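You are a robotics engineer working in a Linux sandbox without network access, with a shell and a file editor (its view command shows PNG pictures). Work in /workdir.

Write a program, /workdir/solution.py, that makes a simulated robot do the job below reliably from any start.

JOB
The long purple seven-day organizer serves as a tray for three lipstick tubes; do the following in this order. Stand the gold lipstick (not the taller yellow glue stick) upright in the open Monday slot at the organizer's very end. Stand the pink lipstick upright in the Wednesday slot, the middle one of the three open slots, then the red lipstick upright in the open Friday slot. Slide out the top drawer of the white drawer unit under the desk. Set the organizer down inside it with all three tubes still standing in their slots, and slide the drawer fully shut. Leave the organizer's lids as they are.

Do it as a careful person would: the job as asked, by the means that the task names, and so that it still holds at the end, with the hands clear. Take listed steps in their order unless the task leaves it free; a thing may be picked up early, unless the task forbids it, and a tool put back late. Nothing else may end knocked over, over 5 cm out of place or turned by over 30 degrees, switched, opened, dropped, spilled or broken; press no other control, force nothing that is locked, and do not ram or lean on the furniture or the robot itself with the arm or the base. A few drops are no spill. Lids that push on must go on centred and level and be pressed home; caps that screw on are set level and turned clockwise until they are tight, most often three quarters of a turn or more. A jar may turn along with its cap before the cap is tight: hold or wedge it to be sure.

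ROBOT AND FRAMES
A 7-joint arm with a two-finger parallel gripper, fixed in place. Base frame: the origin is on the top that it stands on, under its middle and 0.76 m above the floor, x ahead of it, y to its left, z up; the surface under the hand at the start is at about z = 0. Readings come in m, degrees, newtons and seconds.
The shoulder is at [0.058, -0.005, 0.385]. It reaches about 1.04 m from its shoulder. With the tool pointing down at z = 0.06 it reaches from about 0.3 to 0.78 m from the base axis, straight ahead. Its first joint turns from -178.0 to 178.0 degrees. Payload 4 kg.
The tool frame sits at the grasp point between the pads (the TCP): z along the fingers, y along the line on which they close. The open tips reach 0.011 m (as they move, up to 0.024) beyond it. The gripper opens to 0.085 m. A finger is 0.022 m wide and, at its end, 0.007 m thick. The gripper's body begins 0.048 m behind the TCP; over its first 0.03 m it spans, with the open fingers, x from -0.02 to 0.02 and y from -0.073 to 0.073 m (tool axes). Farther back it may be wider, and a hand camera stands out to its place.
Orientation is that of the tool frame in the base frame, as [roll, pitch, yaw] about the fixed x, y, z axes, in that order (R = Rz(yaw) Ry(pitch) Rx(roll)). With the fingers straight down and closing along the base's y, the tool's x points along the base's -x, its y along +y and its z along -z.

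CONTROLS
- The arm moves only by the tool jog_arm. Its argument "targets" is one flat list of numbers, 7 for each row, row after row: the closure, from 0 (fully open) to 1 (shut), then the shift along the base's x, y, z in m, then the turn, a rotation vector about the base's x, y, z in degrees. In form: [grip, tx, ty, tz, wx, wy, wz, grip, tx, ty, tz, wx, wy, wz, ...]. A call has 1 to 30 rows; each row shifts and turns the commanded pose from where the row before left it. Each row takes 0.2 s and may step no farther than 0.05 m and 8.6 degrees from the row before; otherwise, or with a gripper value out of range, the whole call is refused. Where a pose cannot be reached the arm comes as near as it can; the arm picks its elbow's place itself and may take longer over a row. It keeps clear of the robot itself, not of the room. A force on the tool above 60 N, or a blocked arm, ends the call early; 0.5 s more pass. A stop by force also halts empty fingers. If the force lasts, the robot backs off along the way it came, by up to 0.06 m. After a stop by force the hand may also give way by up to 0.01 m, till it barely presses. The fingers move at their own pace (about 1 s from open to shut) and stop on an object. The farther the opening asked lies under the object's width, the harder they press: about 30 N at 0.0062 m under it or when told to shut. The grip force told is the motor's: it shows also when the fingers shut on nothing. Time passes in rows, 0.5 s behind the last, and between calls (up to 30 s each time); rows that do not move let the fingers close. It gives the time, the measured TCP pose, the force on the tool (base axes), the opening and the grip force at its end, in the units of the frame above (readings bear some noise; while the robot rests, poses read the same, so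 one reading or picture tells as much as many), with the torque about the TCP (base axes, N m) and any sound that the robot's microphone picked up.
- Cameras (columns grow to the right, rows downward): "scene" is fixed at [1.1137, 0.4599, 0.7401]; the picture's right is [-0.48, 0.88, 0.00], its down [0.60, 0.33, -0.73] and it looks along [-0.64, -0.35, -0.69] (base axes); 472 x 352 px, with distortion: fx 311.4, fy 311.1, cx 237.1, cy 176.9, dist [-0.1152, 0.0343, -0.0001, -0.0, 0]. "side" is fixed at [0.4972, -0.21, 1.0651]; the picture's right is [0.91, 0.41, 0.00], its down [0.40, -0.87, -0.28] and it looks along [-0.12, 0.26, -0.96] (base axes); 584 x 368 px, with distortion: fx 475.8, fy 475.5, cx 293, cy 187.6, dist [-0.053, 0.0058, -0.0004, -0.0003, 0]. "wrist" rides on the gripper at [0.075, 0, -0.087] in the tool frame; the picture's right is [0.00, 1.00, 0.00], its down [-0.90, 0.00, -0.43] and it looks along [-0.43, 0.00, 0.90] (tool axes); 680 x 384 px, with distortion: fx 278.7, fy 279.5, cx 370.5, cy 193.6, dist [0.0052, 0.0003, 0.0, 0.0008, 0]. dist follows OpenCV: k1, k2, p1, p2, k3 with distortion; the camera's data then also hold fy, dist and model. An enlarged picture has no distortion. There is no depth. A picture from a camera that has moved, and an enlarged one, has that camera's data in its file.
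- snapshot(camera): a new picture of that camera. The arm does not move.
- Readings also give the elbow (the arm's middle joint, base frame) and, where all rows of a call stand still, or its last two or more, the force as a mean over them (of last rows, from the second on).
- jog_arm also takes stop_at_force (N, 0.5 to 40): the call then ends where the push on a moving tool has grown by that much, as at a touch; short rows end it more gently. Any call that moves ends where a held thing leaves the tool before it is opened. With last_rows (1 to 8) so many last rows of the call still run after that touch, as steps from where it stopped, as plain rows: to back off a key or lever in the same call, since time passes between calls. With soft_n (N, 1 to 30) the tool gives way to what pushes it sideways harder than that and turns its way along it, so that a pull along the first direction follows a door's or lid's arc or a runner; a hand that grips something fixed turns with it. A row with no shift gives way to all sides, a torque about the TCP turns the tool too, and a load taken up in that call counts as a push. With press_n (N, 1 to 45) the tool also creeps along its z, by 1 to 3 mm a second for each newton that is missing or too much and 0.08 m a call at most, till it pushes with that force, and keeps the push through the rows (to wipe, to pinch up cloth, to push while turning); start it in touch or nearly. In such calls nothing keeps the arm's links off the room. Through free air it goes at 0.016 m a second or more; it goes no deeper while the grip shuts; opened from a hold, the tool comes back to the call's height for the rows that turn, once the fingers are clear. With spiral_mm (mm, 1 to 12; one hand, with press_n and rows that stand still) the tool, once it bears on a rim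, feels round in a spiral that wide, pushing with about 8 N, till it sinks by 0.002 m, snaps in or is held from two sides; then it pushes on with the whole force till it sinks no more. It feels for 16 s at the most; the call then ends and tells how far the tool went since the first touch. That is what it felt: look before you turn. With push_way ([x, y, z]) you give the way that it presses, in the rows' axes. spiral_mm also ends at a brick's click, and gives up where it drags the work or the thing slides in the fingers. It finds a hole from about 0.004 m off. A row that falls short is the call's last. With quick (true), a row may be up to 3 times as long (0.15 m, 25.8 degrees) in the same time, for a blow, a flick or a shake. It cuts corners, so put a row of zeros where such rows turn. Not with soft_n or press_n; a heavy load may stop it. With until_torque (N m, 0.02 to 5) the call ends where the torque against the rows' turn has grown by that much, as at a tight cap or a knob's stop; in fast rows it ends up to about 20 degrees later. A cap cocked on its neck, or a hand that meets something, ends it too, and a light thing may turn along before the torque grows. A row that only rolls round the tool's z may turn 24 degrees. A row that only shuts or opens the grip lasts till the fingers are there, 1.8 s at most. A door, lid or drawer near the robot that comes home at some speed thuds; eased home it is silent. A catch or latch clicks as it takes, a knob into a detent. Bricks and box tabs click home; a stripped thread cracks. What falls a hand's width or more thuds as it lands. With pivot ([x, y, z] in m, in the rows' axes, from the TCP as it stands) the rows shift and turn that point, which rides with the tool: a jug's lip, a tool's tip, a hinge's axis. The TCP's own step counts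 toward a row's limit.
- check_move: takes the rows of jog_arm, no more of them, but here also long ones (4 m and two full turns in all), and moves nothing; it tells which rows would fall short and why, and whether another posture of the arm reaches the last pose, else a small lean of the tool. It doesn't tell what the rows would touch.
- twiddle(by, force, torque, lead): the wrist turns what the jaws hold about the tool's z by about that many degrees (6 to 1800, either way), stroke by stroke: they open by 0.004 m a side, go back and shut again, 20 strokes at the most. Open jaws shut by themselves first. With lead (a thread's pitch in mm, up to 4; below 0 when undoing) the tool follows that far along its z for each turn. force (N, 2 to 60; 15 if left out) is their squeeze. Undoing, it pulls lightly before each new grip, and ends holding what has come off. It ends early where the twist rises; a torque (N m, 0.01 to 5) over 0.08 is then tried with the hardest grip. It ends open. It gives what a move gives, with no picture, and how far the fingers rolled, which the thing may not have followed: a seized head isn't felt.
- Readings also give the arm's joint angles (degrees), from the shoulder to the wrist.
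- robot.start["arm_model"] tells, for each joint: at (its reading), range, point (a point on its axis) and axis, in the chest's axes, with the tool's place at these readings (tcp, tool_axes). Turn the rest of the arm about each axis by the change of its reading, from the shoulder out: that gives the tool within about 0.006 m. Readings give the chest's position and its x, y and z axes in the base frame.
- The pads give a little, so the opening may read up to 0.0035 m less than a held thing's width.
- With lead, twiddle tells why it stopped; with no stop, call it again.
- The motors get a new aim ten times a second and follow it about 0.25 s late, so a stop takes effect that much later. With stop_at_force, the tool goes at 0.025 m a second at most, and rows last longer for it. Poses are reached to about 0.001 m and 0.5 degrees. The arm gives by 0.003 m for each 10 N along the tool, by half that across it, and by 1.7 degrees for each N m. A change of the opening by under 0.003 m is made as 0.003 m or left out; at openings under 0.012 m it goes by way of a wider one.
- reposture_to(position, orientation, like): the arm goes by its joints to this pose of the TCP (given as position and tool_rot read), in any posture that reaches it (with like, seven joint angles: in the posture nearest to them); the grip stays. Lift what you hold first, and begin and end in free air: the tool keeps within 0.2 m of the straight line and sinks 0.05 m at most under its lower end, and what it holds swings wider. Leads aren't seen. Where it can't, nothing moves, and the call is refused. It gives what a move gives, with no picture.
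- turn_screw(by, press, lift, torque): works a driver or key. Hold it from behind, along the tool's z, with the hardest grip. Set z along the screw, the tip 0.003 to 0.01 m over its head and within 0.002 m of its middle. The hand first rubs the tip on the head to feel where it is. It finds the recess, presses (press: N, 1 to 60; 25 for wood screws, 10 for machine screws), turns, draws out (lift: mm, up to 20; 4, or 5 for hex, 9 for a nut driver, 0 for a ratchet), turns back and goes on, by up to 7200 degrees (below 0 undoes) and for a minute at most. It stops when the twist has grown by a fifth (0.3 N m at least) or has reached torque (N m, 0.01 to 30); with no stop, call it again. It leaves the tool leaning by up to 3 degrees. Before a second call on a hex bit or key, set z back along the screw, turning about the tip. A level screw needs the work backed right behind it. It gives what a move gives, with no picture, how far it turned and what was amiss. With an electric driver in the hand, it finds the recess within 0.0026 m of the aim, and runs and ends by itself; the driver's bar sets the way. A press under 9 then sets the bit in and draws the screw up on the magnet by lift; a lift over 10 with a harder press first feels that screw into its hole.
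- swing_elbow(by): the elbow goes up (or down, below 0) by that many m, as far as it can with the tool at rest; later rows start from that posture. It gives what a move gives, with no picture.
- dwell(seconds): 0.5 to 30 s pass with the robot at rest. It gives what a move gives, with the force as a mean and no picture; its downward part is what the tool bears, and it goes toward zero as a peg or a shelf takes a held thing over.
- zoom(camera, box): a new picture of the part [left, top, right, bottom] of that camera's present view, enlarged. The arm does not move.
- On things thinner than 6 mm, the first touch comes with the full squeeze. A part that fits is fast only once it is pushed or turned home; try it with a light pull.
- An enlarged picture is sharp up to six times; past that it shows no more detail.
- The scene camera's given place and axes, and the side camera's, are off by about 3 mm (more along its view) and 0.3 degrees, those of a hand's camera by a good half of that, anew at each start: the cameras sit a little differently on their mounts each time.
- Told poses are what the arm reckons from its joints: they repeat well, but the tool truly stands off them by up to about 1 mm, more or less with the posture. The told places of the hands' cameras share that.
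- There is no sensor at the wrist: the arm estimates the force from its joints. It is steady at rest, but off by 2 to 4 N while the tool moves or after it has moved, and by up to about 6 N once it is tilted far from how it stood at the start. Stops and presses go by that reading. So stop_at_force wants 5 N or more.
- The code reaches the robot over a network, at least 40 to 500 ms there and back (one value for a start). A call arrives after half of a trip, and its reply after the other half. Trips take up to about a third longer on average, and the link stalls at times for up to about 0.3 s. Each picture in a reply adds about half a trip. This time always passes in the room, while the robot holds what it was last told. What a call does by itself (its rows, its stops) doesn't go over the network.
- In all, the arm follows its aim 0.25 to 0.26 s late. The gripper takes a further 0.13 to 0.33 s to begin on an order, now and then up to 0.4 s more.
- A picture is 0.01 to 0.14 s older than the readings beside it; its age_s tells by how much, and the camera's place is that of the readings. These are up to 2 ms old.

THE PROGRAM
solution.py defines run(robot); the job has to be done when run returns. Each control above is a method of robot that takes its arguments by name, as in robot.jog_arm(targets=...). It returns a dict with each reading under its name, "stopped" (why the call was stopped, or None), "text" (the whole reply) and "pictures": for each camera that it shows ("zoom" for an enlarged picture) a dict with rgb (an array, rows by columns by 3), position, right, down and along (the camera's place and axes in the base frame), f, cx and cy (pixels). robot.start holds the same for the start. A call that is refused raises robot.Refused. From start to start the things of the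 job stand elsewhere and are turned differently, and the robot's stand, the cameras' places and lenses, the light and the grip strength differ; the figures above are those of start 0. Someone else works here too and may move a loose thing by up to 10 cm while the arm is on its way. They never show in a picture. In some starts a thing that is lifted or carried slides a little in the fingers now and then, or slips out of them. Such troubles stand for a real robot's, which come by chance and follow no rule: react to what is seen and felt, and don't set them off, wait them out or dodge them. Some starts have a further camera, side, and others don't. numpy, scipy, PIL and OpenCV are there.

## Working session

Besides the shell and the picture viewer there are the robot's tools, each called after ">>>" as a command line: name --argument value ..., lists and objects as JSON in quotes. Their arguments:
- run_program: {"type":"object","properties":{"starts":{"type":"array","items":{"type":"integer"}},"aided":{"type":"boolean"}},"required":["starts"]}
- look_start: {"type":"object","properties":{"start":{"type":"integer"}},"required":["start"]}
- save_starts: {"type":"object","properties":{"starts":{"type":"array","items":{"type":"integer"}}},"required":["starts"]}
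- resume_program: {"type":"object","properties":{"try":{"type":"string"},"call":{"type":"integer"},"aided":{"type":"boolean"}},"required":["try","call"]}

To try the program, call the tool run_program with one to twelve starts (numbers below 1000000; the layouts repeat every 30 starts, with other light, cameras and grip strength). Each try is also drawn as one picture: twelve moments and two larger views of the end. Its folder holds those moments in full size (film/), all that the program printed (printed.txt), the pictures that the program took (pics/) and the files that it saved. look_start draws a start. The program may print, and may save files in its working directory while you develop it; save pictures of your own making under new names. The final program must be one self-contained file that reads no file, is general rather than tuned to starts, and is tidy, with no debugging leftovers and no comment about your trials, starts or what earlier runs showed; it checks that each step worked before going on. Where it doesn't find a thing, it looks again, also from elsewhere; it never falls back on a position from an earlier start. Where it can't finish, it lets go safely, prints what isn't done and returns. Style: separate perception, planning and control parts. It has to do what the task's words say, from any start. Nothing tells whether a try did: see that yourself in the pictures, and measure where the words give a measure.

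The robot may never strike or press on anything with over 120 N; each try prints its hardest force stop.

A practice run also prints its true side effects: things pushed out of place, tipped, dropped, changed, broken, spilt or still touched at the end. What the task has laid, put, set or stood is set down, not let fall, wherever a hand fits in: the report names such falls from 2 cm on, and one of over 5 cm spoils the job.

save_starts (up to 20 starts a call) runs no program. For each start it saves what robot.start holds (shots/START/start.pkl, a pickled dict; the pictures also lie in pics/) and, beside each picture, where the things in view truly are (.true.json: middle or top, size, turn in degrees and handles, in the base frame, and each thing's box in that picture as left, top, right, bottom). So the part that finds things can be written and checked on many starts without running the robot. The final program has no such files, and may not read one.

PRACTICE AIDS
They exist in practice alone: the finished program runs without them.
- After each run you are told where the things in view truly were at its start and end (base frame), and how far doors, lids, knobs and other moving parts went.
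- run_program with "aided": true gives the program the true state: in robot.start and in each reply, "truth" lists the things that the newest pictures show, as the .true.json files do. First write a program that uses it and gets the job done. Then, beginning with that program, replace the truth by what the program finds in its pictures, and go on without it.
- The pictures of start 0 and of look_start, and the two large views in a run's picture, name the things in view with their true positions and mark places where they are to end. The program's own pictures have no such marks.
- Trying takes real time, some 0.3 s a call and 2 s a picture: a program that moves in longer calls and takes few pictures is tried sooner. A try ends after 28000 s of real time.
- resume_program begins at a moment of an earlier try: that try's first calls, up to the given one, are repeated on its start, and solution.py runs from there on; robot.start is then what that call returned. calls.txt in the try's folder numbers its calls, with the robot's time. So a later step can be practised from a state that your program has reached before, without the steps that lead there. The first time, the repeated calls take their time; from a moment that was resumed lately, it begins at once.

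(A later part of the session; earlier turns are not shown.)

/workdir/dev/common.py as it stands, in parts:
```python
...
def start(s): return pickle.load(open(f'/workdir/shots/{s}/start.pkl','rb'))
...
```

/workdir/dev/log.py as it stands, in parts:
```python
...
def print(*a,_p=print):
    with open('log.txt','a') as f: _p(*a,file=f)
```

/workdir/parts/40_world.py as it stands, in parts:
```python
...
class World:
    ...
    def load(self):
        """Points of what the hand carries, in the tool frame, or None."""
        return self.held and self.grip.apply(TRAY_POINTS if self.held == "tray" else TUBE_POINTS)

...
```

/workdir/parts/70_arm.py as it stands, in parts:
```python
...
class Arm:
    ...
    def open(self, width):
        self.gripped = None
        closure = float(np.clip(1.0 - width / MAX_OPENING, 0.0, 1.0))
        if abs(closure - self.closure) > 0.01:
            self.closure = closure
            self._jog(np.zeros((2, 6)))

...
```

```bash
cd /workdir && python3 - <<'E'
import pickle,glob,os
import numpy as np
np.set_printoptions(precision=3,suppress=True,linewidth=200)
for d in sorted(glob.glob('shots/*'),key=lambda s:int(os.path.basename(s))):
    try:
        s=pickle.load(open(d+'/start.pkl','rb'))
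    except Exception as e:
        print(d,e); continue
    print(os.path.basename(d), s['position'], s['tool_rot'], s.get('joint angles', s.get('joint_angles')), list(s['pictures']))
print(s.keys())
print(s['arm_model'])
E
```

```text
0 [0.4453, 0.1096, 0.3584] [180.0, -0.1, 179.9] [-17.8, 21.4, -46.1, 96.4, 16.3, 69.2, 147.7] ['scene', 'wrist', 'side']
1 [0.5032, -0.2013, 0.3219] [180.0, 0.0, -180.0] [-3.4, 30.2, 33.7, 86.1, -17.5, 68.9, -140.2] ['scene', 'wrist', 'side']
2 [0.4864, -0.2427, 0.3063] [180.0, 0.1, 180.0] [-14.7, 30.3, 23.8, 86.8, -12.9, 65.6, -139.1] ['scene', 'wrist', 'side']
3 [0.5211, -0.1576, 0.2855] [-180.0, 0.1, -179.8] [7.0, 34.4, 42.0, 90.0, -24.7, 65.1, -139.3] ['scene', 'wrist', 'side']
4 [0.5277, -0.1294, 0.3499] [-180.0, 0.0, -180.0] [15.5, 32.5, 51.9, 83.7, -25.8, 76.2, -141.8] ['scene', 'wrist', 'side']
5 [0.5389, 0.2055, 0.2869] [180.0, 0.0, -180.0] [3.4, 39.2, -35.1, 80.3, 23.2, 67.7, 138.8] ['scene', 'wrist', 'side']
6 [0.4568, 0.166, 0.2934] [-180.0, 0.0, -180.0] [-3.5, 28.2, -37.9, 98.4, 19.5, 60.2, 139.0] ['scene', 'wrist', 'side']
7 [0.4886, -0.2397, 0.3119] [180.0, 0.1, -180.0] [-12.1, 30.5, 27.6, 86.2, -14.8, 66.9, -137.8] ['scene', 'wrist', 'side']
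8 [0.2557, 0.3551, 0.3208] [-179.9, 0.0, -179.7] [56.6, 18.5, -5.8, 100.9, 2.2, 60.7, 117.1] ['scene', 'wrist', 'side']
9 [0.5267, 0.1338, 0.3462] [180.0, 0.0, 180.0] [-11.9, 34.6, -47.8, 81.6, 25.8, 75.1, 142.6] ['scene', 'wrist', 'side']
10 [0.5367, -0.0856, 0.2646] [-180.0, 0.0, 180.0] [17.5, 36.6, 45.0, 92.4, -28.3, 62.9, -145.0] ['scene', 'wrist', 'side']
11 [0.4916, 0.0962, 0.3302] [180.0, -0.1, 180.0] [-19.2, 30.1, -48.7, 92.0, 23.8, 68.8, 145.5] ['scene', 'wrist', 'side']
12 [0.5424, -0.032, 0.2807] [-180.0, 0.0, -180.0] [24.2, 35.3, 45.5, 91.2, -27.0, 65.0, -152.4] ['scene', 'wrist', 'side']
13 [0.4505, 0.0922, 0.3606] [-179.9, 0.1, -180.0] [-20.7, 21.4, -46.6, 96.1, 16.6, 69.5, 150.2] ['scene', 'wrist', 'side']
14 [0.2992, 0.2965, 0.2579] [180.0, 0.0, 180.0] [43.8, 21.1, -9.3, 111.3, 4.5, 47.9, 124.5] ['scene', 'wrist', 'side']
15 [0.5886, 0.069, 0.2577] [-180.0, 0.1, 179.9] [-20.0, 49.0, -53.7, 79.8, 40.0, 71.1, 143.0] ['scene', 'wrist', 'side']
16 [0.4379, 0.321, 0.275] [-180.0, -0.1, 180.0] [33.9, 32.7, -9.9, 87.5, 6.1, 60.5, 134.7] ['scene', 'wrist', 'side']
17 [0.4489, 0.1, 0.3605] [180.0, 0.1, 180.0] [-19.4, 21.4, -46.5, 96.1, 16.5, 69.5, 149.1] ['scene', 'wrist', 'side']
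18 [0.4621, -0.2444, 0.2594] [180.0, 0.0, -180.0] [-15.9, 31.2, 23.4, 95.2, -14.2, 56.6, -135.8] ['scene', 'wrist', 'side']
19 [0.5409, 0.1907, 0.2663] [180.0, 0.0, 180.0] [0.5, 40.7, -37.0, 82.9, 25.7, 65.0, 138.2] ['scene', 'wrist', 'side']
20 [0.5367, 0.0898, 0.3356] [179.9, 0.2, -180.0] [-21.3, 38.3, -56.6, 83.0, 32.3, 75.8, 142.7] ['scene', 'wrist', 'side']
21 [0.5103, 0.1862, 0.3307] [180.0, 0.0, 180.0] [-1.0, 33.1, -38.8, 83.2, 21.2, 71.2, 139.9] ['scene', 'wrist', 'side']
22 [0.5108, -0.1844, 0.2759] [180.0, 0.1, -179.9] [-0.1, 33.7, 35.5, 90.8, -21.3, 62.3, -138.9] ['scene', 'wrist', 'side']
23 [0.5385, 0.0715, 0.255] [180.0, -0.1, 179.9] [-22.3, 43.6, -53.3, 90.7, 37.5, 65.2, 140.2] ['scene', 'wrist', 'side']
24 [0.2936, 0.4142, 0.2579] [-180.0, 0.0, 180.0] [55.5, 31.3, -7.4, 93.3, 4.6, 55.6, 115.6] ['scene', 'wrist', 'side']
25 [0.4657, 0.3024, 0.3313] [180.0, 0.0, 179.9] [29.2, 30.8, -12.1, 79.7, 6.5, 70.1, 138.1] ['scene', 'wrist', 'side']
26 [0.5251, 0.0802, 0.3301] [179.9, 0.0, -180.0] [-22.9, 36.7, -55.5, 86.1, 30.8, 73.5, 143.8] ['scene', 'wrist', 'side']
27 [0.4766, -0.262, 0.3606] [-180.0, 0.1, -180.0] [-16.7, 27.8, 25.1, 80.4, -11.8, 74.4, -137.6] ['scene', 'wrist', 'side']
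28 [0.498, -0.2168, 0.3132] [-179.9, 0.2, -179.9] [-6.8, 30.5, 31.1, 86.8, -16.5, 67.1, -139.1] ['scene', 'wrist', 'side']
29 [0.4644, 0.2818, 0.3471] [180.0, 0.0, 180.0] [22.2, 29.3, -20.3, 80.5, 10.3, 72.0, 136.7] ['scene', 'wrist', 'side']
617 [-0.0686, 0.4546, 0.293] [180.0, 0.0, 180.0] [97.9, 28.8, -11.7, 90.8, 6.4, 61.0, 68.7] ['scene', 'wrist', 'side']
621 [-0.0745, 0.454, 0.3555] [179.9, 0.0, 180.0] [97.3, 25.6, -13.9, 83.9, 6.3, 71.2, 68.2] ['scene', 'wrist', 'side']
dict_keys(['stopped', 'text', 'time', 'position', 'tool_rot', 'ft_force', 'wrist_torque', 'gripper_width', 'finger_force', 'joint angles', 'elbow', 'chest position', 'chest axes', 'pictures', 'arm_model'])
{'at': [97.28, 25.56, -13.89, 83.87, 6.3, 71.23, 68.18], 'range': [[-175.0, 175.0], [-126.0, 126.0], [-175.0, 175.0], [2.0, 145.0], [-175.0, 175.0], [-117.0, 117.0], [-175.0, 175.0]], 'point': [[0.06, 0.0, -0.1283], [0.0653, 0.0007, 0.0], [0.0602, 0.0915, 0.1898], [0.0427, 0.1794, 0.3803], [-0.0369, 0.3605, 0.3143], [-0.0744, 0.4535, 0.2804], [-0.0746, 0.4538, 0.1129]], 'axis': [[0.0, 0.0, 1.0], [-0.9919, -0.1268, 0.0], [0.0547, -0.4279, -0.9022], [-0.9355, -0.3379, 0.1036], [0.353, -0.8792, 0.32], [-0.928, -0.3727, -0.0003], [0.0004, -0.0018, 1.0]], 'slides': [False, False, False, False, False, False, False], 'tcp': [-0.0747, 0.454, -0.0291], 'tool_axes': [[-1.0, -0.0011, 0.0004], [-0.0011, 1.0, 0.0018], [-0.0004, 0.0018, -1.0]]}
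```

```bash
cd /workdir && ls shots/617 shots/617/pics && python3 - <<'E'
import pickle,json,glob
import numpy as np, cv2
ims=[]
for s in (617,621,17):
    st=pickle.load(open(f'shots/{s}/start.pkl','rb'))
    row=[]
    for c in ('scene','side','wrist'):
        p=st['pictures'][c]
        im=np.array(p['rgb']).astype('uint8')
        im=cv2.resize(im,(int(im.shape[1]*352/im.shape[0]),352))
        row.append(im)
        print(s,c,np.round(p['position'],3))
    ims.append(np.hstack(row))
w=max(i.shape[1] for i in ims)
ims=[np.pad(i,((0,0),(0,w-i.shape[1]),(0,0))) for i in ims]
cv2.imwrite('/tmp/a.png',np.vstack(ims)[:,:,::-1])
for s in (617,621,17):
    f=glob.glob(f'shots/{s}/**/*side*.true.json',recursive=True)
    if f:
        t=json.load(open(f[0]))
        print(s,json.dumps(t)[:1800])
E
```

```text
shots/617:
pics
start.pkl

shots/617/pics:
000_scene.json
000_scene.png
000_scene.true.json
000_side.json
000_side.png
000_side.true.json
000_wrist.json
000_wrist.png
000_wrist.true.json
617 scene [0.42  1.148 0.747]
617 side [0.222 0.626 1.042]
617 wrist [-0.143  0.455  0.381]
621 scene [0.016 1.165 0.568]
621 side [0.183 0.378 1.069]
621 wrist [-0.149  0.454  0.443]
17 scene [0.378 1.145 0.75 ]
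17 side [0.24  0.493 1.068]
17 wrist [0.374 0.1   0.448]
617 {"time_s": 0.0, "things": [{"name": "lipstick", "centre": [0.347, 0.276, 0.033], "size": [0.021, 0.021, 0.066], "yaw": 45.0, "tilt": 0, "foot_top_z": [0.0, 0.066]}, {"name": "pill organizer Monday cell", "top": [0.294, 0.41, 0.004], "size": [0.022, 0.028], "yaw": 53.0}, {"name": "lipstick", "centre": [0.467, 0.382, 0.033], "size": [0.021, 0.021, 0.066], "yaw": 45.0, "tilt": 0, "foot_top_z": [0.0, 0.066]}, {"name": "pill organizer Wednesday cell", "top": [0.331, 0.46, 0.004], "size": [0.022, 0.028], "yaw": 53.0}, {"name": "lipstick", "centre": [0.269, 0.325, 0.033], "size": [0.021, 0.021, 0.066], "yaw": 45.0, "tilt": 0, "foot_top_z": [0.0, 0.066]}, {"name": "pill organizer Friday cell", "top": [0.369, 0.509, 0.004], "size": [0.022, 0.028], "yaw": 53.0}, {"name": "desk top drawer", "centre": [0.598, 0.413, -0.171], "handles": [[0.404, 0.607, -0.138]], "moves": "slides", "axis": [-0.71, 0.71, 0.0], "now": 0.0, "shut_open": [0.0, 0.447], "box": [184, 206, 284, 316]}, {"name": "pill organizer", "centre": [0.35, 0.484, 0.01], "size": [0.217, 0.04, 0.02], "yaw": 53.0, "tilt": 0, "foot_top_z": [0.0, 0.02], "box": [228, 192, 273, 256]}, {"name": "pill organizer monday lid", "centre": [0.267, 0.431, 0.039], "handles": [[0.257, 0.438, 0.056]], "moves": "turns", "axis": [-0.61, -0.79, 0.0], "pivot": [0.278, 0.423, 0.021], "now": 125.0, "shut_open": [0.0, 125.0], "box": [269, 199, 280, 209]}, {"name": "lipstick cap", "centre": [0.269, 0.325, 0.052], "size": [0.022, 0.022, 0.046], "yaw": 45.0, "tilt": 0, "foot_top_z": [0.029, 0.075], "box": [268, 164, 276, 176]}]}
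621 {"time_s": 0.0, "things": [{"name": "lipstick", "centre": [0.311, 0.24, 0.033], "size": [0.021, 0.021, 0.066], "yaw": 45.0, "tilt": 0, "foot_top_z": [0.0, 0.066]}, {"name": "pill organizer Monday cell", "top": [0.484, 0.487, 0.004], "size": [0.022, 0.028], "yaw": -168.0}, {"name": "lipstick", "centre": [0.431, 0.346, 0.033], "size": [0.021, 0.021, 0.066], "yaw": 45.0, "tilt": 0, "foot_top_z": [0.0, 0.066], "box": [350, 259, 358, 267]}, {"name": "pill organizer Wednesday cell", "top": [0.424, 0.473, 0.004], "size": [0.022, 0.028], "yaw": -168.0}, {"name": "lipstick", "centre": [0.233, 0.29, 0.033], "size": [0.021, 0.021, 0.066], "yaw": 45.0, "tilt": 0, "foot_top_z": [0.0, 0.066]}, {"name": "pill organizer Friday cell", "top": [0.363, 0.46, 0.004], "size": [0.022, 0.028], "yaw": -168.0}, {"name": "desk top drawer", "centre": [0.563, 0.378, -0.171], "handles": [[0.369, 0.572, -0.138]], "moves": "slides", "axis": [-0.71, 0.71, 0.0], "now": 0.0, "shut_open": [0.0, 0.447], "box": [366, 172, 417, 180]}, {"name": "pill organizer", "centre": [0.393, 0.467, 0.01], "size": [0.217, 0.04, 0.02], "yaw": -168.0, "tilt": 0, "foot_top_z": [0.0, 0.02], "box": [336, 182, 426, 249]}]}
17 {"time_s": 0.0, "things": [{"name": "lipstick", "centre": [0.347, 0.276, 0.033], "size": [0.021, 0.021, 0.066], "yaw": 45.0, "tilt": 0, "foot_top_z": [0.0, 0.066]}, {"name": "pill organizer Monday cell", "top": [0.294, 0.41, 0.004], "size": [0.022, 0.028], "yaw": 53.0}, {"name": "lipstick", "centre": [0.467, 0.382, 0.033], "size": [0.021, 0.021, 0.066], "yaw": 45.0, "tilt": 0, "foot_top_z": [0.0, 0.066]}, {"name": "pill organizer Wednesday cell", "top": [0.331, 0.46, 0.004], "size": [0.022, 0.028], "yaw": 53.0}, {"name": "lipstick", "centre": [0.269, 0.325, 0.033], "size": [0.021, 0.021, 0.066], "yaw":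 45.0, "tilt": 0, "foot_top_z": [0.0, 0.066]}, {"name": "pill organizer Friday cell", "top": [0.369, 0.509, 0.004], "size": [0.022, 0.028], "yaw": 53.0}, {"name": "desk top drawer", "centre": [0.598, 0.413, -0.171], "handles": [[0.404, 0.607, -0.138]], "moves": "slides", "axis": [-0.71, 0.71, 0.0], "now": 0.0, "shut_open": [0.0, 0.447], "box": [248, 262, 268, 301]}, {"name": "pill organizer", "centre": [0.35, 0.484, 0.01], "size": [0.217, 0.04, 0.02], "yaw": 53.0, "tilt": 0, "foot_top_z": [0.0, 0.02], "box": [241, 205, 272, 283]}, {"name": "badge press lever", "centre": [0.415, 0.122, 0.117], "handles": [[0.371, 0.166, 0.222]], "moves": "turns", "axis": [-0.71, -0.71, 0.0], "pivot": [0.474, 0.064, 0.13], "now": -0.0, "shut_open": [0.0, 21.0], "box": [143, 112, 197, 145]}, {"name": "badge press", "centre": [0.445, 0.092, 0.07], "size": [0.108, 0.168, 0.14], "yaw": -135.0, "tilt": 0, "foot_top_z": [0.0, 0.14], "box": [133, 97, 209, 161]}, {"name": "seal embosser lever", "centre": [0.494, 0.256, 0.046], "handles": [[0.481, 0.269, 0.056]], "moves": "turns", "axis": [-0.71, -0.71, 0.0], "pivot": [0.547, 0.203, 0.04], "now": -0.0, "shut_open": [0.0, 7.0], "box": [152, 178, 194, 
```

View /tmp/a.png

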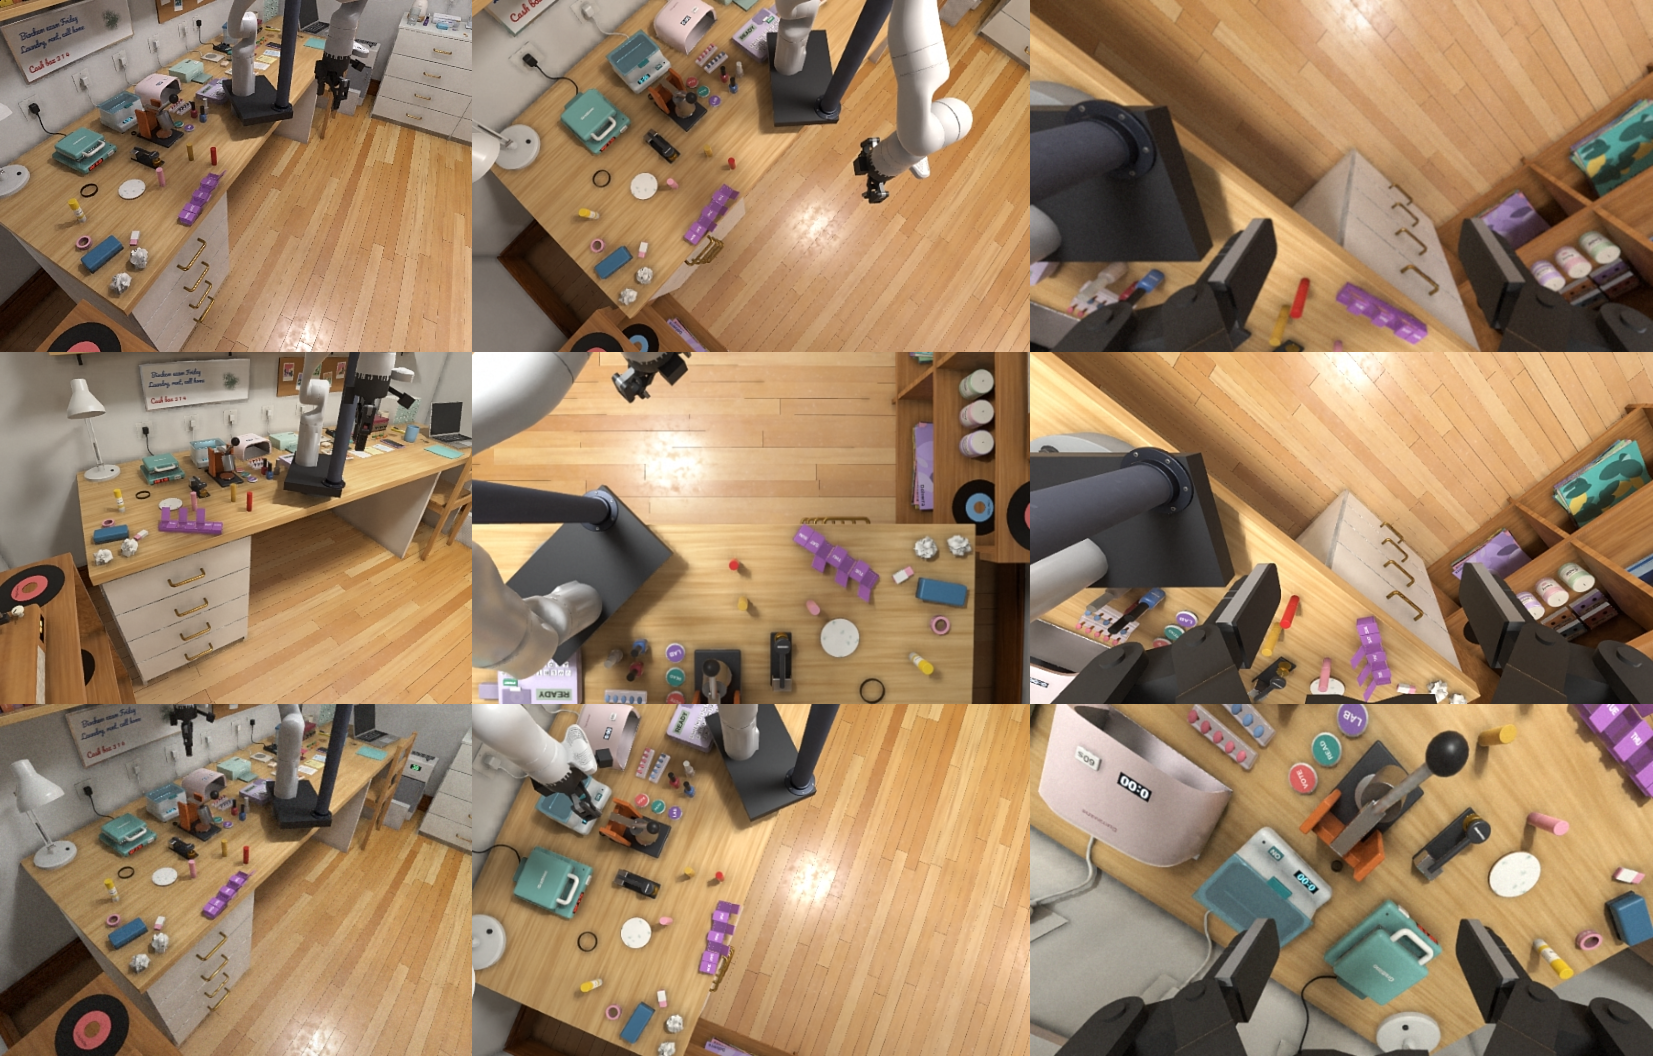

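```bash
cd /workdir && cat parts/45_plan.py parts/80_job.py
```

```text
# ------------------------------------------------------------------ planning: poses and routes

# Where to grip a tube, best first: how far from its foot, and where on the pads (across and along them).
GRIP_PLACES = [(height, across, out) for across, out in ((0, 0.012), (0, 0.018), (0.007, 0.014), (-0.007, 0.014))
               for height in (0.046, 0.056, 0.037, 0.064, 0.028)]
TUBE_OPENINGS, RELEASE_OPENING, TUBE_SQUEEZE = (0.05, 0.04, 0.033, 0.029), 0.034, 0.008
TRAY_OPENING, TRAY_GRIP_WIDTH = 0.066, 0.046


def strain(tool):
    """How awkward a pose is for the arm; infinite out of its range."""
    wrist = tool.apply([0, 0, -WRIST_TO_TCP])
    span = np.hypot(np.hypot(*wrist[:2]) - SHOULDER_OUT, wrist[2] - SHOULDER_Z)
    spare = min(span - WRIST_NEAREST, WRIST_FARTHEST - span)
    if spare < 0 or abs(tool.roll) > 145:
        return np.inf
    return 50 * max(0.0, 0.025 - spare) + (tool.roll / 130) ** 4


def ranked(options):
    """The plans of (cost, plan) pairs that can be done, cheapest first."""
    return [plan for cost, plan in sorted(options, key=lambda option: option[0]) if np.isfinite(cost)]


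def descent(tool):
    return [tool.shifted(height * UP) for height in (0.0, 0.015, 0.035, 0.06)]


def between(here, goal, share):
    """A pose on the straight way; the hand turns the way round that keeps the last joint in range."""
    spin = goal.roll - here.roll + wrap(bearing(goal.p) - bearing(here.p))
    part = here.toward(Pose(goal.p, turn(UP, -spin) @ goal.R), share)
    return Pose(part.p, turn(UP, share * spin) @ part.R)


def route(room, here, goal, boxes):
    """Waypoints up, across and down, crossing as low as leaves room to spare."""
    options = []
    for z in max(here.p[2], goal.p[2]) + np.arange(0.0, 0.45, 0.02):
        first, second = (Pose([*pose.p[:2], z], pose.R) for pose in (here, goal))
        distance, angle = first.gap(second)
        shares = np.linspace(0, 1, 3 + int(distance / 0.02 + angle / 10))
        risk = room.risk([between(first, second, share) for share in shares], boxes, margin=0.025)
        corners = [corner for corner, end in ((first, here), (second, goal)) if z > end.p[2] + 0.003]
        options.append((risk + 25 * z, corners + [goal]))
        if risk == 0 or z > 0.3:
            break
    return min(reversed(options), key=lambda option: option[0])[1]


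def home_pose(near):
    """A pose high in the air, and joint angles in the middle of their ranges that reach it."""
    way = bearing(near)
    return Pose(0.5 * heading(way) + 0.35 * UP, tool_axes(way)), [way, 23.0, 0.0, 86.0, 0.0, 71.0, 0.0]


def camera_at(eye, yaw, lean=0.0):
    """The tool pose that puts the hand's camera at a point."""
    axes = tool_axes(yaw, lean)
    return Pose(eye - axes @ CAMERA_PLACE, axes)


def lookouts(focus):
    """Tool poses high over the desk, far enough apart to tell depth."""
    way, radius = bearing(focus), np.clip(np.hypot(*focus[:2]), 0.55, 0.7)
    return [camera_at((radius + ahead) * heading(way) + aside * heading(way + 90) + 0.45 * UP, way, 20.0)
            for ahead, aside in ((-0.04, 0.1), (-0.06, -0.1), (-0.24, 0.0))]


def close_views(room, here, point, yaws, leans):
    """Tool poses that show a point from near by, best first. With a lean of 15 the camera is right over it."""
    options = []
    for yaw, lean, height in itertools.product(yaws, leans, (0.24, 0.28)):
        tool = camera_at(point + (0.065 - 0.005 * lean) * heading(yaw) + height * UP, yaw, lean)
        effort = lean / 15 + 25 * height + abs(tool.roll - here.roll) / 120 + strain(tool)
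        options.append((effort + room.risk([tool], hand_boxes(MAX_OPENING)), tool))
    return ranked(options)


def tube_grip(room, tube, angle, swing, place=GRIP_PLACES[0]):
    """The tool pose that grips a tube from its cap's end, turned about its axis and swung away from it."""
    axis, (height, across, out) = tube.R[:, 2], place
    y = turn(axis, angle) @ tube.R[:, 1]
    z = turn(y, swing) @ -axis
    axes = np.column_stack([np.cross(y, z), y, z])
    tool = Pose(tube.apply([0, 0, height]) - axes @ [across, 0, out], axes)
    tips = tool.apply(box((-FINGER_WIDTH / 2, FINGER_WIDTH / 2), (-0.025, 0.025), [tip_reach(2 * TUBE_RADIUS)]))
    return tool.shifted(max(0.0, room.ground(tool.p) + 0.002 - tips[:, 2].min()) * UP)


def tube_grips(world, colour):
    """(tool pose, opening) pairs for a tube, best first. Those that can go on to its slot are preferred."""
    room, tube, slot = world.room(colour), world.tubes()[colour], slot_floor(world.tray, SLOTS[colour])
    swings = (0, 15, -15, 30, -30, 45, -45, 60, -60, 75, -75, 90, -90)
    options = []
    for choice, place in enumerate(GRIP_PLACES):
        if min([cost for cost, _ in options], default=np.inf) < 3 + choice:
            break
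        for angle, swing in itertools.product(range(0, 360, 15), swings):
            tool = tube_grip(room, tube, angle, swing, place)
            skew = abs(tool.R[2, 1])
            if skew > 0.4 or tool.tilt < (130 if tube.tilt > 50 else 145):
                continue
            at_slot = Pose(slot + 0.1 * UP, tool_axes(bearing(slot), abs(swing)))
            cost = strain(tool) + min(strain(at_slot), 8.0) + abs(swing) / 15 + (swing / 45) ** 4
            cost += 30 * max(0.0, skew - 0.15) + (3 + 0.5 * choice) * (choice > 0)
            cost += room.risk([tool], hand_boxes(2 * TUBE_RADIUS), margin=0.003)
            for rank, opening in enumerate(TUBE_OPENINGS if np.isfinite(cost) else ()):
                risk = room.risk(descent(tool), hand_boxes(opening))
                options.append((cost + 0.4 * rank + risk, (tool, opening)))
                if risk == 0:
                    break
    return ranked(options)


def next_tube(world):
    """The tube to move next. One that has fallen on the organizer goes first, or a seated one that hems it in."""
    strays, tubes = world.strays(), world.tubes()
    if not strays:
        return world.waiting()[0]
    neighbours = sorted(world.seated, key=lambda colour: tubes[colour].gap(tubes[strays[0]])[0])
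    return next((colour for colour in strays + neighbours if tube_grips(world, colour)), strays[0])


def slant_cost(room, tube):
    """How hard it is to take a lying tube at half a right angle, from where it can be stood up."""
    tube = Pose(tube.p, axes_along(tube.R[:, 2]))
    tools = [tube_grip(room, tube, angle, swing) for angle in (0, 180) for swing in (45, -45)]
    costs = [strain(tool.shifted(0.06 * UP)) + strain(tool) + room.risk([tool], hand_boxes(TUBE_OPENINGS[1]), 0.025)
             for tool in tools if tool.tilt > 90]
    return min(costs + [20.0])


def is_firm_grip(grip):
    """Whether a tube sits deep and straight enough in the fingers to be stood between the open lids."""
    return grip.tilt > 143 and grip.apply([0, 0, TUBE_LENGTH])[2] < -0.005


def standing(tool, grip, foot):
    """The tool pose that holds the tube upright with its foot at a point; `grip` is the tube in the tool frame."""
    tube = tool @ grip
    return Pose(foot, tube.R if tube.tilt < 7 else turn_onto(tube.R[:, 2], UP) @ tube.R) @ grip.inverse()


def set_downs(room, tool, point, dislike):
    """(cost, tool pose) for each turn of a releasing pose about the upright through a point."""
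    tools = [Pose(point, turn(UP, angle)) @ tool.shifted(-point) for angle in range(0, 360, 15)]
    return [(strain(tool) + dislike(tool) + room.risk(descent(tool), hand_boxes(RELEASE_OPENING)), tool)
            for tool in tools if np.isfinite(strain(tool))]


def slot_poses(room, tool, grip, tray, day):
    """Ways to stand the held tube in a slot. The camera sees the organizer best from a long side."""
    foot = slot_floor(tray, day)
    return ranked(set_downs(room, standing(tool, grip, foot), foot, lambda pose: 2 * abs(pose.R[:, 0] @ tray.R[:, 0])))


def free_spots(room, edge, near):
    """A few places on the desk's top with much free space around them."""
    steps = np.arange(-0.3, 0.301, 0.03)
    spots = near * [1, 1, 0] + box(steps, steps, [0.0])
    spots = spots[(edge.local(spots)[:, 1] < -0.08) & (abs(np.linalg.norm(spots, axis=1) - 0.53) < 0.15)]
    space = cKDTree(np.vstack([room.solid, room.clutter])).query(spots + 0.02 * UP)[0]
    costs = np.linalg.norm(spots - near * [1, 1, 0], axis=1) - 6 * np.minimum(space, 0.09)
    return spots[np.argsort(np.where(space > 0.03, costs, np.inf))[:6]]


def aside_poses(room, edge, tool, grip):
    """Ways to put the held tube on the desk for a better grip: standing, or else lying within easy reach."""
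    tube, stand, lay = tool @ grip, [], []
    for spot in free_spots(room, edge, tool.p):
        stand += set_downs(room, standing(tool, grip, spot), spot, lambda pose: 0.0)
        if tube.tilt > 50:
            level = Pose(spot + TUBE_RADIUS * UP, turn_onto(tube.R[:, 2], tube.R[:, 2] * [1, 1, 0]) @ tube.R)
            flat = level.nudged([0, 0, -TUBE_LENGTH / 2, 0, 0, 0]) @ grip.inverse()
            lay += set_downs(room, flat.shifted(0.002 * UP), spot, lambda pose: slant_cost(room, pose @ grip))
    return ranked(stand)[:10] + ranked(lay)[:10]


def tray_grips(room, tray):
    """Tool poses that straddle the organizer at its middle, between two tubes and two open lids."""
    tools = [Pose(tray.apply([0, -0.002, 0.024]), tool_axes(tray.yaw + flip)) for flip in (0, 180)]
    return ranked((strain(tool) + abs(tool.roll) / 90 + room.risk(descent(tool), hand_boxes(TRAY_OPENING)), tool)
                  for tool in tools)


def lid_press(tray):
    """Waypoints on which one open finger's tip sweeps the Thursday lid shut."""
    axes = tool_axes(min((tray.yaw, tray.yaw + 180), key=lambda yaw: abs(wrap(yaw - bearing(tray.p)))))
    return [Pose(tray.apply([0, y + TRAY_OPENING / 2, z + tip_reach(TRAY_OPENING)]), axes)
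            for y, z in ((-0.005, 0.1), (-0.005, 0.064), (-0.013, 0.05), (-0.013, 0.019))]


def front_views(edge, near):
    """Tool poses that look back at what is under the desk's edge."""
    foot = edge.apply([edge.local(near)[0], 0.2, 0.24])
    tools = [camera_at(foot + step * along_edge(edge), bearing(edge.R[:, 1])) for step in (0.0, -0.1, 0.1, -0.25)]
    return [tool for tool in tools if np.isfinite(strain(tool))]


def drawer_view(room, opening, drawer, out):
    """The tool pose that looks down `out` in front of the handle, from higher up where things are in the way."""
    eyes = [drawer.at(-0.12, out + 0.4 * rise, 0.28 + rise) for rise in np.arange(0.0, 0.13, 0.02)]
    tools = [camera_at(eye, bearing(drawer.along), 30.0) for eye in eyes]
    return min(tools, key=lambda tool: room.risk([tool], hand_boxes(opening), margin=0.025))


def handle_grip(drawer):
    """The way in to the handle, ending at the grip; the hand slants along the desk to stay in reach."""
    z = -np.cos(np.radians(44)) * drawer.out - np.sin(np.radians(44)) * UP
    y = np.cross(z, drawer.along)
    axes = turn(y, 54) @ np.column_stack([drawer.along, y, z])
    grip = Pose(drawer.at(-0.025, 0, 0) - 0.008 * axes[:, 2], axes)
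    near = grip.shifted(-0.06 * z - 0.02 * drawer.along)
    return near.shifted(0.13 * UP + 0.05 * drawer.out - 0.04 * drawer.along), near, grip


def rim_grip(drawer):
    """The way in to the upper rim of the drawer's front, ending at the grip."""
    point = drawer.at(-0.13, -HANDLE_STANDOFF - FRONT_THICKNESS / 2, RIM_Z - 0.002)
    grip = Pose(point, tool_axes(bearing(drawer.along), 20.0))
    return grip.shifted(0.12 * UP + 0.03 * drawer.out), grip.shifted(0.04 * UP), grip


def drawer_spots(drawer):
    """Poses for the organizer on the open drawer's floor, best first."""
    return [Pose(drawer.at(along, out, DRAWER_FLOOR_Z), turn(UP, bearing(drawer.along)))
            for along in (-0.1, -0.05, 0.0, 0.05) for out in (-0.175, -0.155)]
# ------------------------------------------------------------------ control: the job

HAND_OVER, WIDE_OPEN = 0.145, 0.3


class Job:
    """The steps of the job. Each one checks its result and raises Trouble where it has gone wrong."""

    def __init__(self, robot):
        self.arm = Arm(robot)
        self.eye = Eye(robot, self.arm)
        self.world = World()
        self.done = False

    # -- getting about

    def way_to(self, goal):
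        return route(self.world.room(), self.arm.aim, goal, hand_boxes(self.arm.width, self.world.load()))

    def travel(self, goal, speed=0.2):
        if np.isinf(self.world.room().risk([goal], hand_boxes(self.arm.width))):
            raise Trouble(f"there is no room for the hand at {goal.p.round(3)}")
        for pose in self.way_to(goal):
            self.arm.go(pose, speed)

    def straighten(self):
        """Lift the empty hand high up and bring the arm into its plain posture."""
        arm = self.arm
        home, joints = home_pose(arm.aim.p)
        for pose in self.way_to(Pose(home.p, arm.aim.R)):
            arm.move(pose)
        arm.reposture(home, joints)

    def look_from(self, tool):
        self.travel(tool)
        return self.eye.look()

    def first_in_reach(self, tools, purpose, hover=0.0):
        """The first of the poses that the arm can get to, by way of a stop `hover` above it."""
        for tool in tools[:20]:
            if self.arm.reaches(*self.way_to(tool.shifted(hover * UP)), tool):
                return tool
        raise Trouble(f"there is no clear way to {purpose}")

    def look_at(self, point, yaws, leans=(0, 15, 30)):
        tools = close_views(self.world.room(), self.arm.aim, point, yaws, leans)
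        return self.look_from(self.first_in_reach(tools, "a close look"))

    # -- keeping track of the things

    def places_to_search(self):
        world = self.world
        if world.tray:
            yield world.tray.p
        if world.drawer:
            yield world.drawer.at(0, -0.15, 0)
        for view in self.eye.fixed_views():
            tray = find_tray(view, world.levels())
            if tray:
                yield tray.p
        for way in (0, 30, -30, 65, -65):
            yield 0.55 * heading(way)

    def survey(self):
        """Look from high up, at one place after another, until the organizer, the edge and the tubes are known."""
        world, found, all_views = self.world, None, []
        self.arm.open(0.02)
        for focus in self.places_to_search():
            self.straighten()
            views = [self.look_from(tool) for tool in lookouts(focus)]
            all_views += views
            found = next(filter(None, (find_tray(view, world.levels(), world.tray) for view in views)), found)
            world.tray = found or world.tray
            world.edge = world.edge or find_desk_edge(views, focus)
            for colour in world.waiting():
                tube, before = find_tube(views, colour, world.levels(), found), world.loose.get(colour)
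                if tube and not (before and np.linalg.norm(tube_middle(tube) - tube_middle(before)) < 0.02):
                    world.loose[colour] = tube
            if found and world.edge and len(world.tubes()) == len(SLOTS):
                break
< truncated lines 309-351 >
...        world.note_tube(colour, tube)
            elif colour in world.seated:
                self.inspect_tube(colour)
        return view

    def inspect_tube(self, colour):
        """Measure a tube that may lie or lean from two sides, and tell its cap from its foot."""
        world, views = self.world, []
        middle = tube_middle(world.tubes()[colour])
        for side in (50, -50):
            view = self.look_at(middle - 0.03 * UP, bearing(middle) + side + np.array([0, 20, -20]), (0, 30))
            views.append(self.eye.zoom(view, middle, 0.13))
        tube = find_tube(views, colour, world.levels(), world.tray)
        if tube is None:
            world.forget_tube(colour)
            raise Trouble(f"the {colour} tube is not where it was")
        tube = fit(views, TUBE, tube, colour, (0.003, 0.003, 0.003, 5, 5, 0), reach=0.003)
        world.note_tube(colour, cap_first(views[-1], tube, colour) if tube.tilt > 50 else tube)

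    # -- the tubes

    def hover_over_tube(self, colour):
        """Bring the open hand over the tube, following it if it has been moved; returns the gripping pose."""
        world = self.world
        for _ in range(4):
            tube = world.loose[colour]
            openings = dict(tube_grips(world, colour))
            tool = self.first_in_reach(list(openings), f"the {colour} tube", 0.06)
            self.arm.open(openings[tool])
            seen = follow_tube(self.look_from(tool.shifted(0.06 * UP)), colour, tube)
            if seen is None:
                break
            world.loose[colour] = seen
            if seen.gap(tube)[0] < 0.007:
                return tool.shifted(seen.p - tube.p)
        world.forget_tube(colour)
        raise Trouble(f"the {colour} tube is not where it was")

    def take_tube(self, colour):
        arm, world = self.arm, self.world
        tool = self.hover_over_tube(colour)
        tube = world.loose.pop(colour)
        arm.go(tool.shifted(0.05 * UP), 0.05)
        arm.go(tool, 0.025, stop_at_force=8)
        arm.grip(2 * TUBE_RADIUS, TUBE_SQUEEZE)
        world.held, world.grip = colour, arm.pose.inverse() @ tube
        world.grip.p[1] = 0.0
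        arm.go(tool.shifted(0.04 * UP), 0.06)
        self.look_at_hold()

    def look_at_hold(self):
        """See whether the load has shifted between the fingers; returns the view."""
        view, tool, world = self.eye.look(), self.arm.pose, self.world
        expected = tool @ world.grip
        seen = held_tray(view, expected) if world.held == "tray" else held_tube(view, tool, world.held, expected)
        world.grip = tool.inverse() @ seen
        return view

    def release_tube(self):
        """Let go of the tube and wipe the pads down along it. Returns False, holding it again, if it clings."""
        arm, world = self.arm, self.world
        rest = arm.pose @ world.grip
        arm.open(RELEASE_OPENING)
        arm.move(arm.aim.shifted(-0.004 * UP), 0.012, stop_at_force=6)
        arm.go(arm.aim.shifted(0.035 * UP), 0.04)
        if tube_clings(self.eye.look(), arm.pose, arm.width, world.held, world.grip, rest):
            arm.grip(2 * TUBE_RADIUS, TUBE_SQUEEZE)
            return False
        world.held = None
        arm.go(arm.aim.shifted(0.035 * UP), 0.06)
        return True

    def set_tube_aside(self):
        """Put the held tube on a free part of the desk."""
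        arm, world = self.arm, self.world
        tool = self.first_in_reach(aside_poses(world.room(), world.edge, arm.aim, world.grip), "a free place", 0.04)
        self.travel(tool.shifted(0.04 * UP), 0.12)
        self.look_at_hold()
        colour, tube = world.held, arm.aim @ world.grip
        if tube.tilt < 50:
            arm.go(standing(arm.aim, world.grip, tube.p * [1, 1, 0] + 0.02 * UP), 0.05)
        arm.touch_down(0.05)
        tube = arm.pose @ world.grip
        if not self.release_tube():
            raise Trouble(f"the {colour} tube clings to a finger")
        world.loose[colour] = Pose(tube.p * [1, 1, 0]) if tube.tilt < 50 else tube

    def hover_over_slot(self, day):
        """Carry the held tube over its slot, following the organizer if it has been moved."""
        arm, world = self.arm, self.world
        for _ in range(4):
            tools = slot_poses(world.room(), arm.aim, world.grip, world.tray, day)
            tool = self.first_in_reach(tools, "the slot", 0.09)
            self.travel(tool.shifted(0.09 * UP), 0.12)
            if self.track_tray(self.look_at_hold()) < 0.01:
                arm.go(standing(arm.aim, world.grip, slot_floor(world.tray, day) + 0.035 * UP), 0.06)
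                if self.track_tray(self.look_at_hold()) < 0.006:
                    return
        raise Trouble("the organizer does not stay in one place")

    def insert_tube(self, colour):
        arm, world, day = self.arm, self.world, SLOTS[colour]
        for _ in range(3):
            self.hover_over_slot(day)
            arm.go(standing(arm.aim, world.grip, slot_floor(world.tray, day) + 0.024 * UP), 0.03)
            touched = arm.touch_down(0.05)
            self.track_tray(self.eye.look())
            tube = arm.pose @ world.grip
            if touched and foot_in_slot(world.tray, colour, tube) and self.release_tube():
                world.note_tube(colour, Pose(tube.p))
                return
            arm.go(arm.aim.shifted(0.05 * UP), 0.05)
        raise Trouble(f"the {colour} tube does not go into its slot")

    def seat_tube(self, colour):
        """Stand a tube in its slot, or on the desk first if it needs a better grip or its turn has not come."""
        world = self.world
        world.unseat(colour)
        self.take_tube(colour)
        if world.strays() or colour != world.waiting()[0] or not is_firm_grip(world.grip):
            self.set_tube_aside()
            self.straighten()
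            return
        self.insert_tube(colour)
        self.inspect_tray()
        if colour not in world.seated:
            raise Trouble(f"the {colour} tube is not standing in its slot")

    # -- the drawer

    def look_at_drawer(self, drawer, out):
        return self.look_from(drawer_view(self.world.room(), self.arm.width, drawer, out))

    def find_drawer(self):
        world = self.world
        self.arm.open(MAX_OPENING)
        for tool in front_views(world.edge, world.tray.p):
            views = [self.look_from(tool)]
            handle = find_top_handle(views[0], world.edge)
            if handle:
                views.append(self.look_at_drawer(Drawer(handle), 0.1))
                for reach in (0.01, 0.004):
                    handle = fit(views, HANDLE, handle, "brass", (0.01, 0.01, 0.01, 0, 0, 2), reach)
                if drawer_travel(views[1], handle) is not None:
                    world.drawer = Drawer(handle)
                    return
        raise Trouble("the top drawer's handle is not in sight")

    def read_drawer(self):
        drawer = self.world.drawer
        for out in (0.08, 0.0):
            pulled = drawer_travel(self.look_at_drawer(drawer, out), drawer.shut)
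            if pulled is not None:
                drawer.pulled = pulled
                return
        raise Trouble("the top drawer's handle is not in sight")

    def slide_drawer(self, way_in, width, target):
        """Grip the drawer and slide it until it stands out by `target`; the last bit home goes by feel."""
        arm, drawer = self.arm, self.world.drawer
        far, near, grip = way_in(drawer)
        begin, way = drawer.pulled, np.sign(target - drawer.pulled)
        arm.open(width + 0.02)
        self.travel(far)
        arm.go(near, 0.12)
        try:
            arm.go(grip, 0.025, stop_at_force=8)
            arm.grip(width)
            start = arm.pose.p
            for speed in (0.05, 0.03):
                left = way * (max(target, 0.015) - drawer.pulled)
                if left > 0.003:
                    arm.move(arm.aim.shifted(way * left * drawer.out), speed, loaded=True)
                    arm.check_hold()
                    drawer.pulled = begin + (arm.pose.p - start) @ drawer.out
            if target == 0:
                arm.move(arm.aim.shifted(-0.06 * drawer.out), 0.012, loaded=True, stop_at_force=12)
                drawer.pulled = begin + (arm.pose.p - start) @ drawer.out
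        finally:
            arm.move(arm.pose, 0.05)
            arm.open(width + 0.02)
            for pose, speed in zip(way_in(drawer)[1::-1], (0.05, 0.12)):
                arm.move(pose, speed)
        self.read_drawer()

    def open_drawer(self):
        """Start the drawer by its handle, then take it by its rim, which stays within reach."""
        if self.world.drawer is None:
            self.find_drawer()
        drawer = self.world.drawer
        if drawer.pulled < HAND_OVER - 0.02:
            self.slide_drawer(handle_grip, 2 * HANDLE_RADIUS, HAND_OVER)
        if HAND_OVER - 0.02 <= drawer.pulled < WIDE_OPEN - 0.02:
            self.slide_drawer(rim_grip, FRONT_THICKNESS, WIDE_OPEN)
        if drawer.pulled < WIDE_OPEN - 0.02:
            raise Trouble("the drawer has not come out far enough")

    def close_drawer(self):
        drawer = self.world.drawer
        if drawer.pulled > HAND_OVER + 0.01:
            self.slide_drawer(rim_grip, FRONT_THICKNESS, HAND_OVER - 0.01)
        if drawer.pulled <= HAND_OVER + 0.01:
            self.slide_drawer(handle_grip, 2 * HANDLE_RADIUS, 0.0)
        if drawer.pulled > 0.003:
            raise Trouble("the drawer is not shut")

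    # -- the organizer

    def tray_is_in_order(self):
        """Check the tubes, and press the Thursday lid shut again if the fingers have lifted it."""
        arm, world = self.arm, self.world
        for presses in range(3):
            view = self.inspect_tray()
            if len(world.seated) < len(SLOTS):
                return False
            if presses == 2 or lid_angle([view], world.tray, THURSDAY, world.tubes().values()) < 7:
                return True
            above, *sweep = lid_press(world.tray)
            arm.open(TRAY_OPENING)
            self.travel(above)
            for pose in sweep:
                if arm.move(pose, 0.015, stop_at_force=6):
                    break
            arm.go(arm.aim.shifted(0.08 * UP), 0.05)

    def find_spot(self):
        drawer = self.world.drawer
        view = self.look_at_drawer(drawer, -0.17)
        spots = ranked((20 * (1 - bareness(view, spot)) + 0.1 * k, spot) for k, spot in enumerate(drawer_spots(drawer)))
        if bareness(view, spots[0]) < 0.85:
            raise Trouble("there is no free place in the drawer")
        return spots[0]

    def take_tray(self):
        arm, world = self.arm, self.world
        arm.open(TRAY_OPENING)
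        for _ in range(4):
            tool = self.first_in_reach(tray_grips(world.room("tray"), world.tray), "the organizer", 0.09)
            if self.track_tray(self.look_from(tool.shifted(0.09 * UP))) < 0.006:
                break
        else:
            raise Trouble("the organizer does not stay in one place")
        tool = min(tray_grips(world.room("tray"), world.tray), key=lambda pose: pose.gap(tool)[1])
        arm.go(tool.shifted(0.085 * UP), 0.05)
        arm.go(tool, 0.025, stop_at_force=8)
        arm.grip(TRAY_GRIP_WIDTH)
        world.held, world.grip = "tray", arm.pose.inverse() @ world.tray
        arm.go(tool.shifted(0.03 * UP), 0.04)
        self.look_at_hold()
        sag, tip = (tool @ world.grip).gap(world.tray)
        if sag > 0.007 or tip > 6:
            raise Trouble("the organizer has slid in the fingers")

    def set_tray_down(self, spot):
        """Carry the held organizer to a place, either end first, and stand it there."""
        arm, world = self.arm, self.world
        ways = [spot.nudged([0, 0, 0.03, 0, 0, flip]) for flip in (0, 180)]
        above = min(ways, key=lambda pose: abs((pose @ world.grip.inverse()).roll))
        self.travel(above @ world.grip.inverse(), 0.08)
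        self.look_at_hold()
        if (arm.pose @ world.grip).tilt > 3:
            arm.go(above @ world.grip.inverse(), 0.03)
        if not arm.touch_down(0.05):
            raise Trouble("the organizer found nothing to stand on")
        tray = arm.pose @ world.grip
        world.tray, world.held = level_pose(*tray.p[:2], spot.p[2], tray.yaw), None
        arm.open(TRAY_OPENING)
        arm.go(arm.aim.shifted(0.1 * UP), 0.06)

    # -- the whole

    def step(self):
        """Do what is next."""
        world = self.world
        if world.edge is None or len(world.tubes()) < len(SLOTS):
            self.survey()
        elif not self.eye.calibrated:
            self.calibrate()
        elif world.waiting():
            self.seat_tube(next_tube(world))
        elif not world.stowed:
            self.open_drawer()
            spot = self.find_spot()
            self.straighten()
            if self.tray_is_in_order():
                self.take_tray()
                self.set_tray_down(spot)
        elif world.drawer.pulled < WIDE_OPEN - 0.02 or self.tray_is_in_order():
            self.close_drawer()
            self.done = True

    def let_go(self):
        """Put down what the hand still holds, open it and lift it clear."""
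        arm, world = self.arm, self.world
        arm.wait(1.0)
        if arm.holding:
            try:
                if world.held == "tray":
                    self.set_tray_down(world.tray)
                else:
                    self.set_tube_aside()
            except Trouble:
                if arm.holding:
                    arm.move(arm.aim.shifted(-0.3 * UP), 0.025, stop_at_force=6)
        opening = max(arm.width, (arm.gripped or 0.0) + 0.016)
        world.held = None
        arm.open(opening)
        arm.move(Pose([*arm.aim.p[:2], max(arm.aim.p[2], 0.16)], arm.aim.R), 0.06)

    def recover(self):
        self.let_go()
        if self.world.drawer:
            self.read_drawer()
        self.straighten()
        if self.world.tray and not (self.world.stowed and self.world.drawer.pulled < WIDE_OPEN - 0.02):
            try:
                self.inspect_tray()
            except Trouble:
                self.survey()

    def undone(self):
        world = self.world
        steps = [f"standing the {colour} tube in its slot" for colour in world.waiting()]
        steps += [] if world.tray and world.stowed else ["putting the organizer in the drawer"]
        return ", ".join(steps + ["shutting the drawer on it"])


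def run(robot):
    job, troubles, upset = Job(robot), 0, False
    for _ in range(40):
        try:
            if upset:
                job.recover()
            else:
                job.step()
            upset = False
        except (Trouble, robot.Refused) as trouble:
            print(f"Trouble: {trouble}")
            troubles, upset = troubles + 1, True
        if job.done:
            print("The job is done.")
            return
        if troubles > 10:
            break
    job.let_go()
    print(f"Not done: {job.undone()}.")
```

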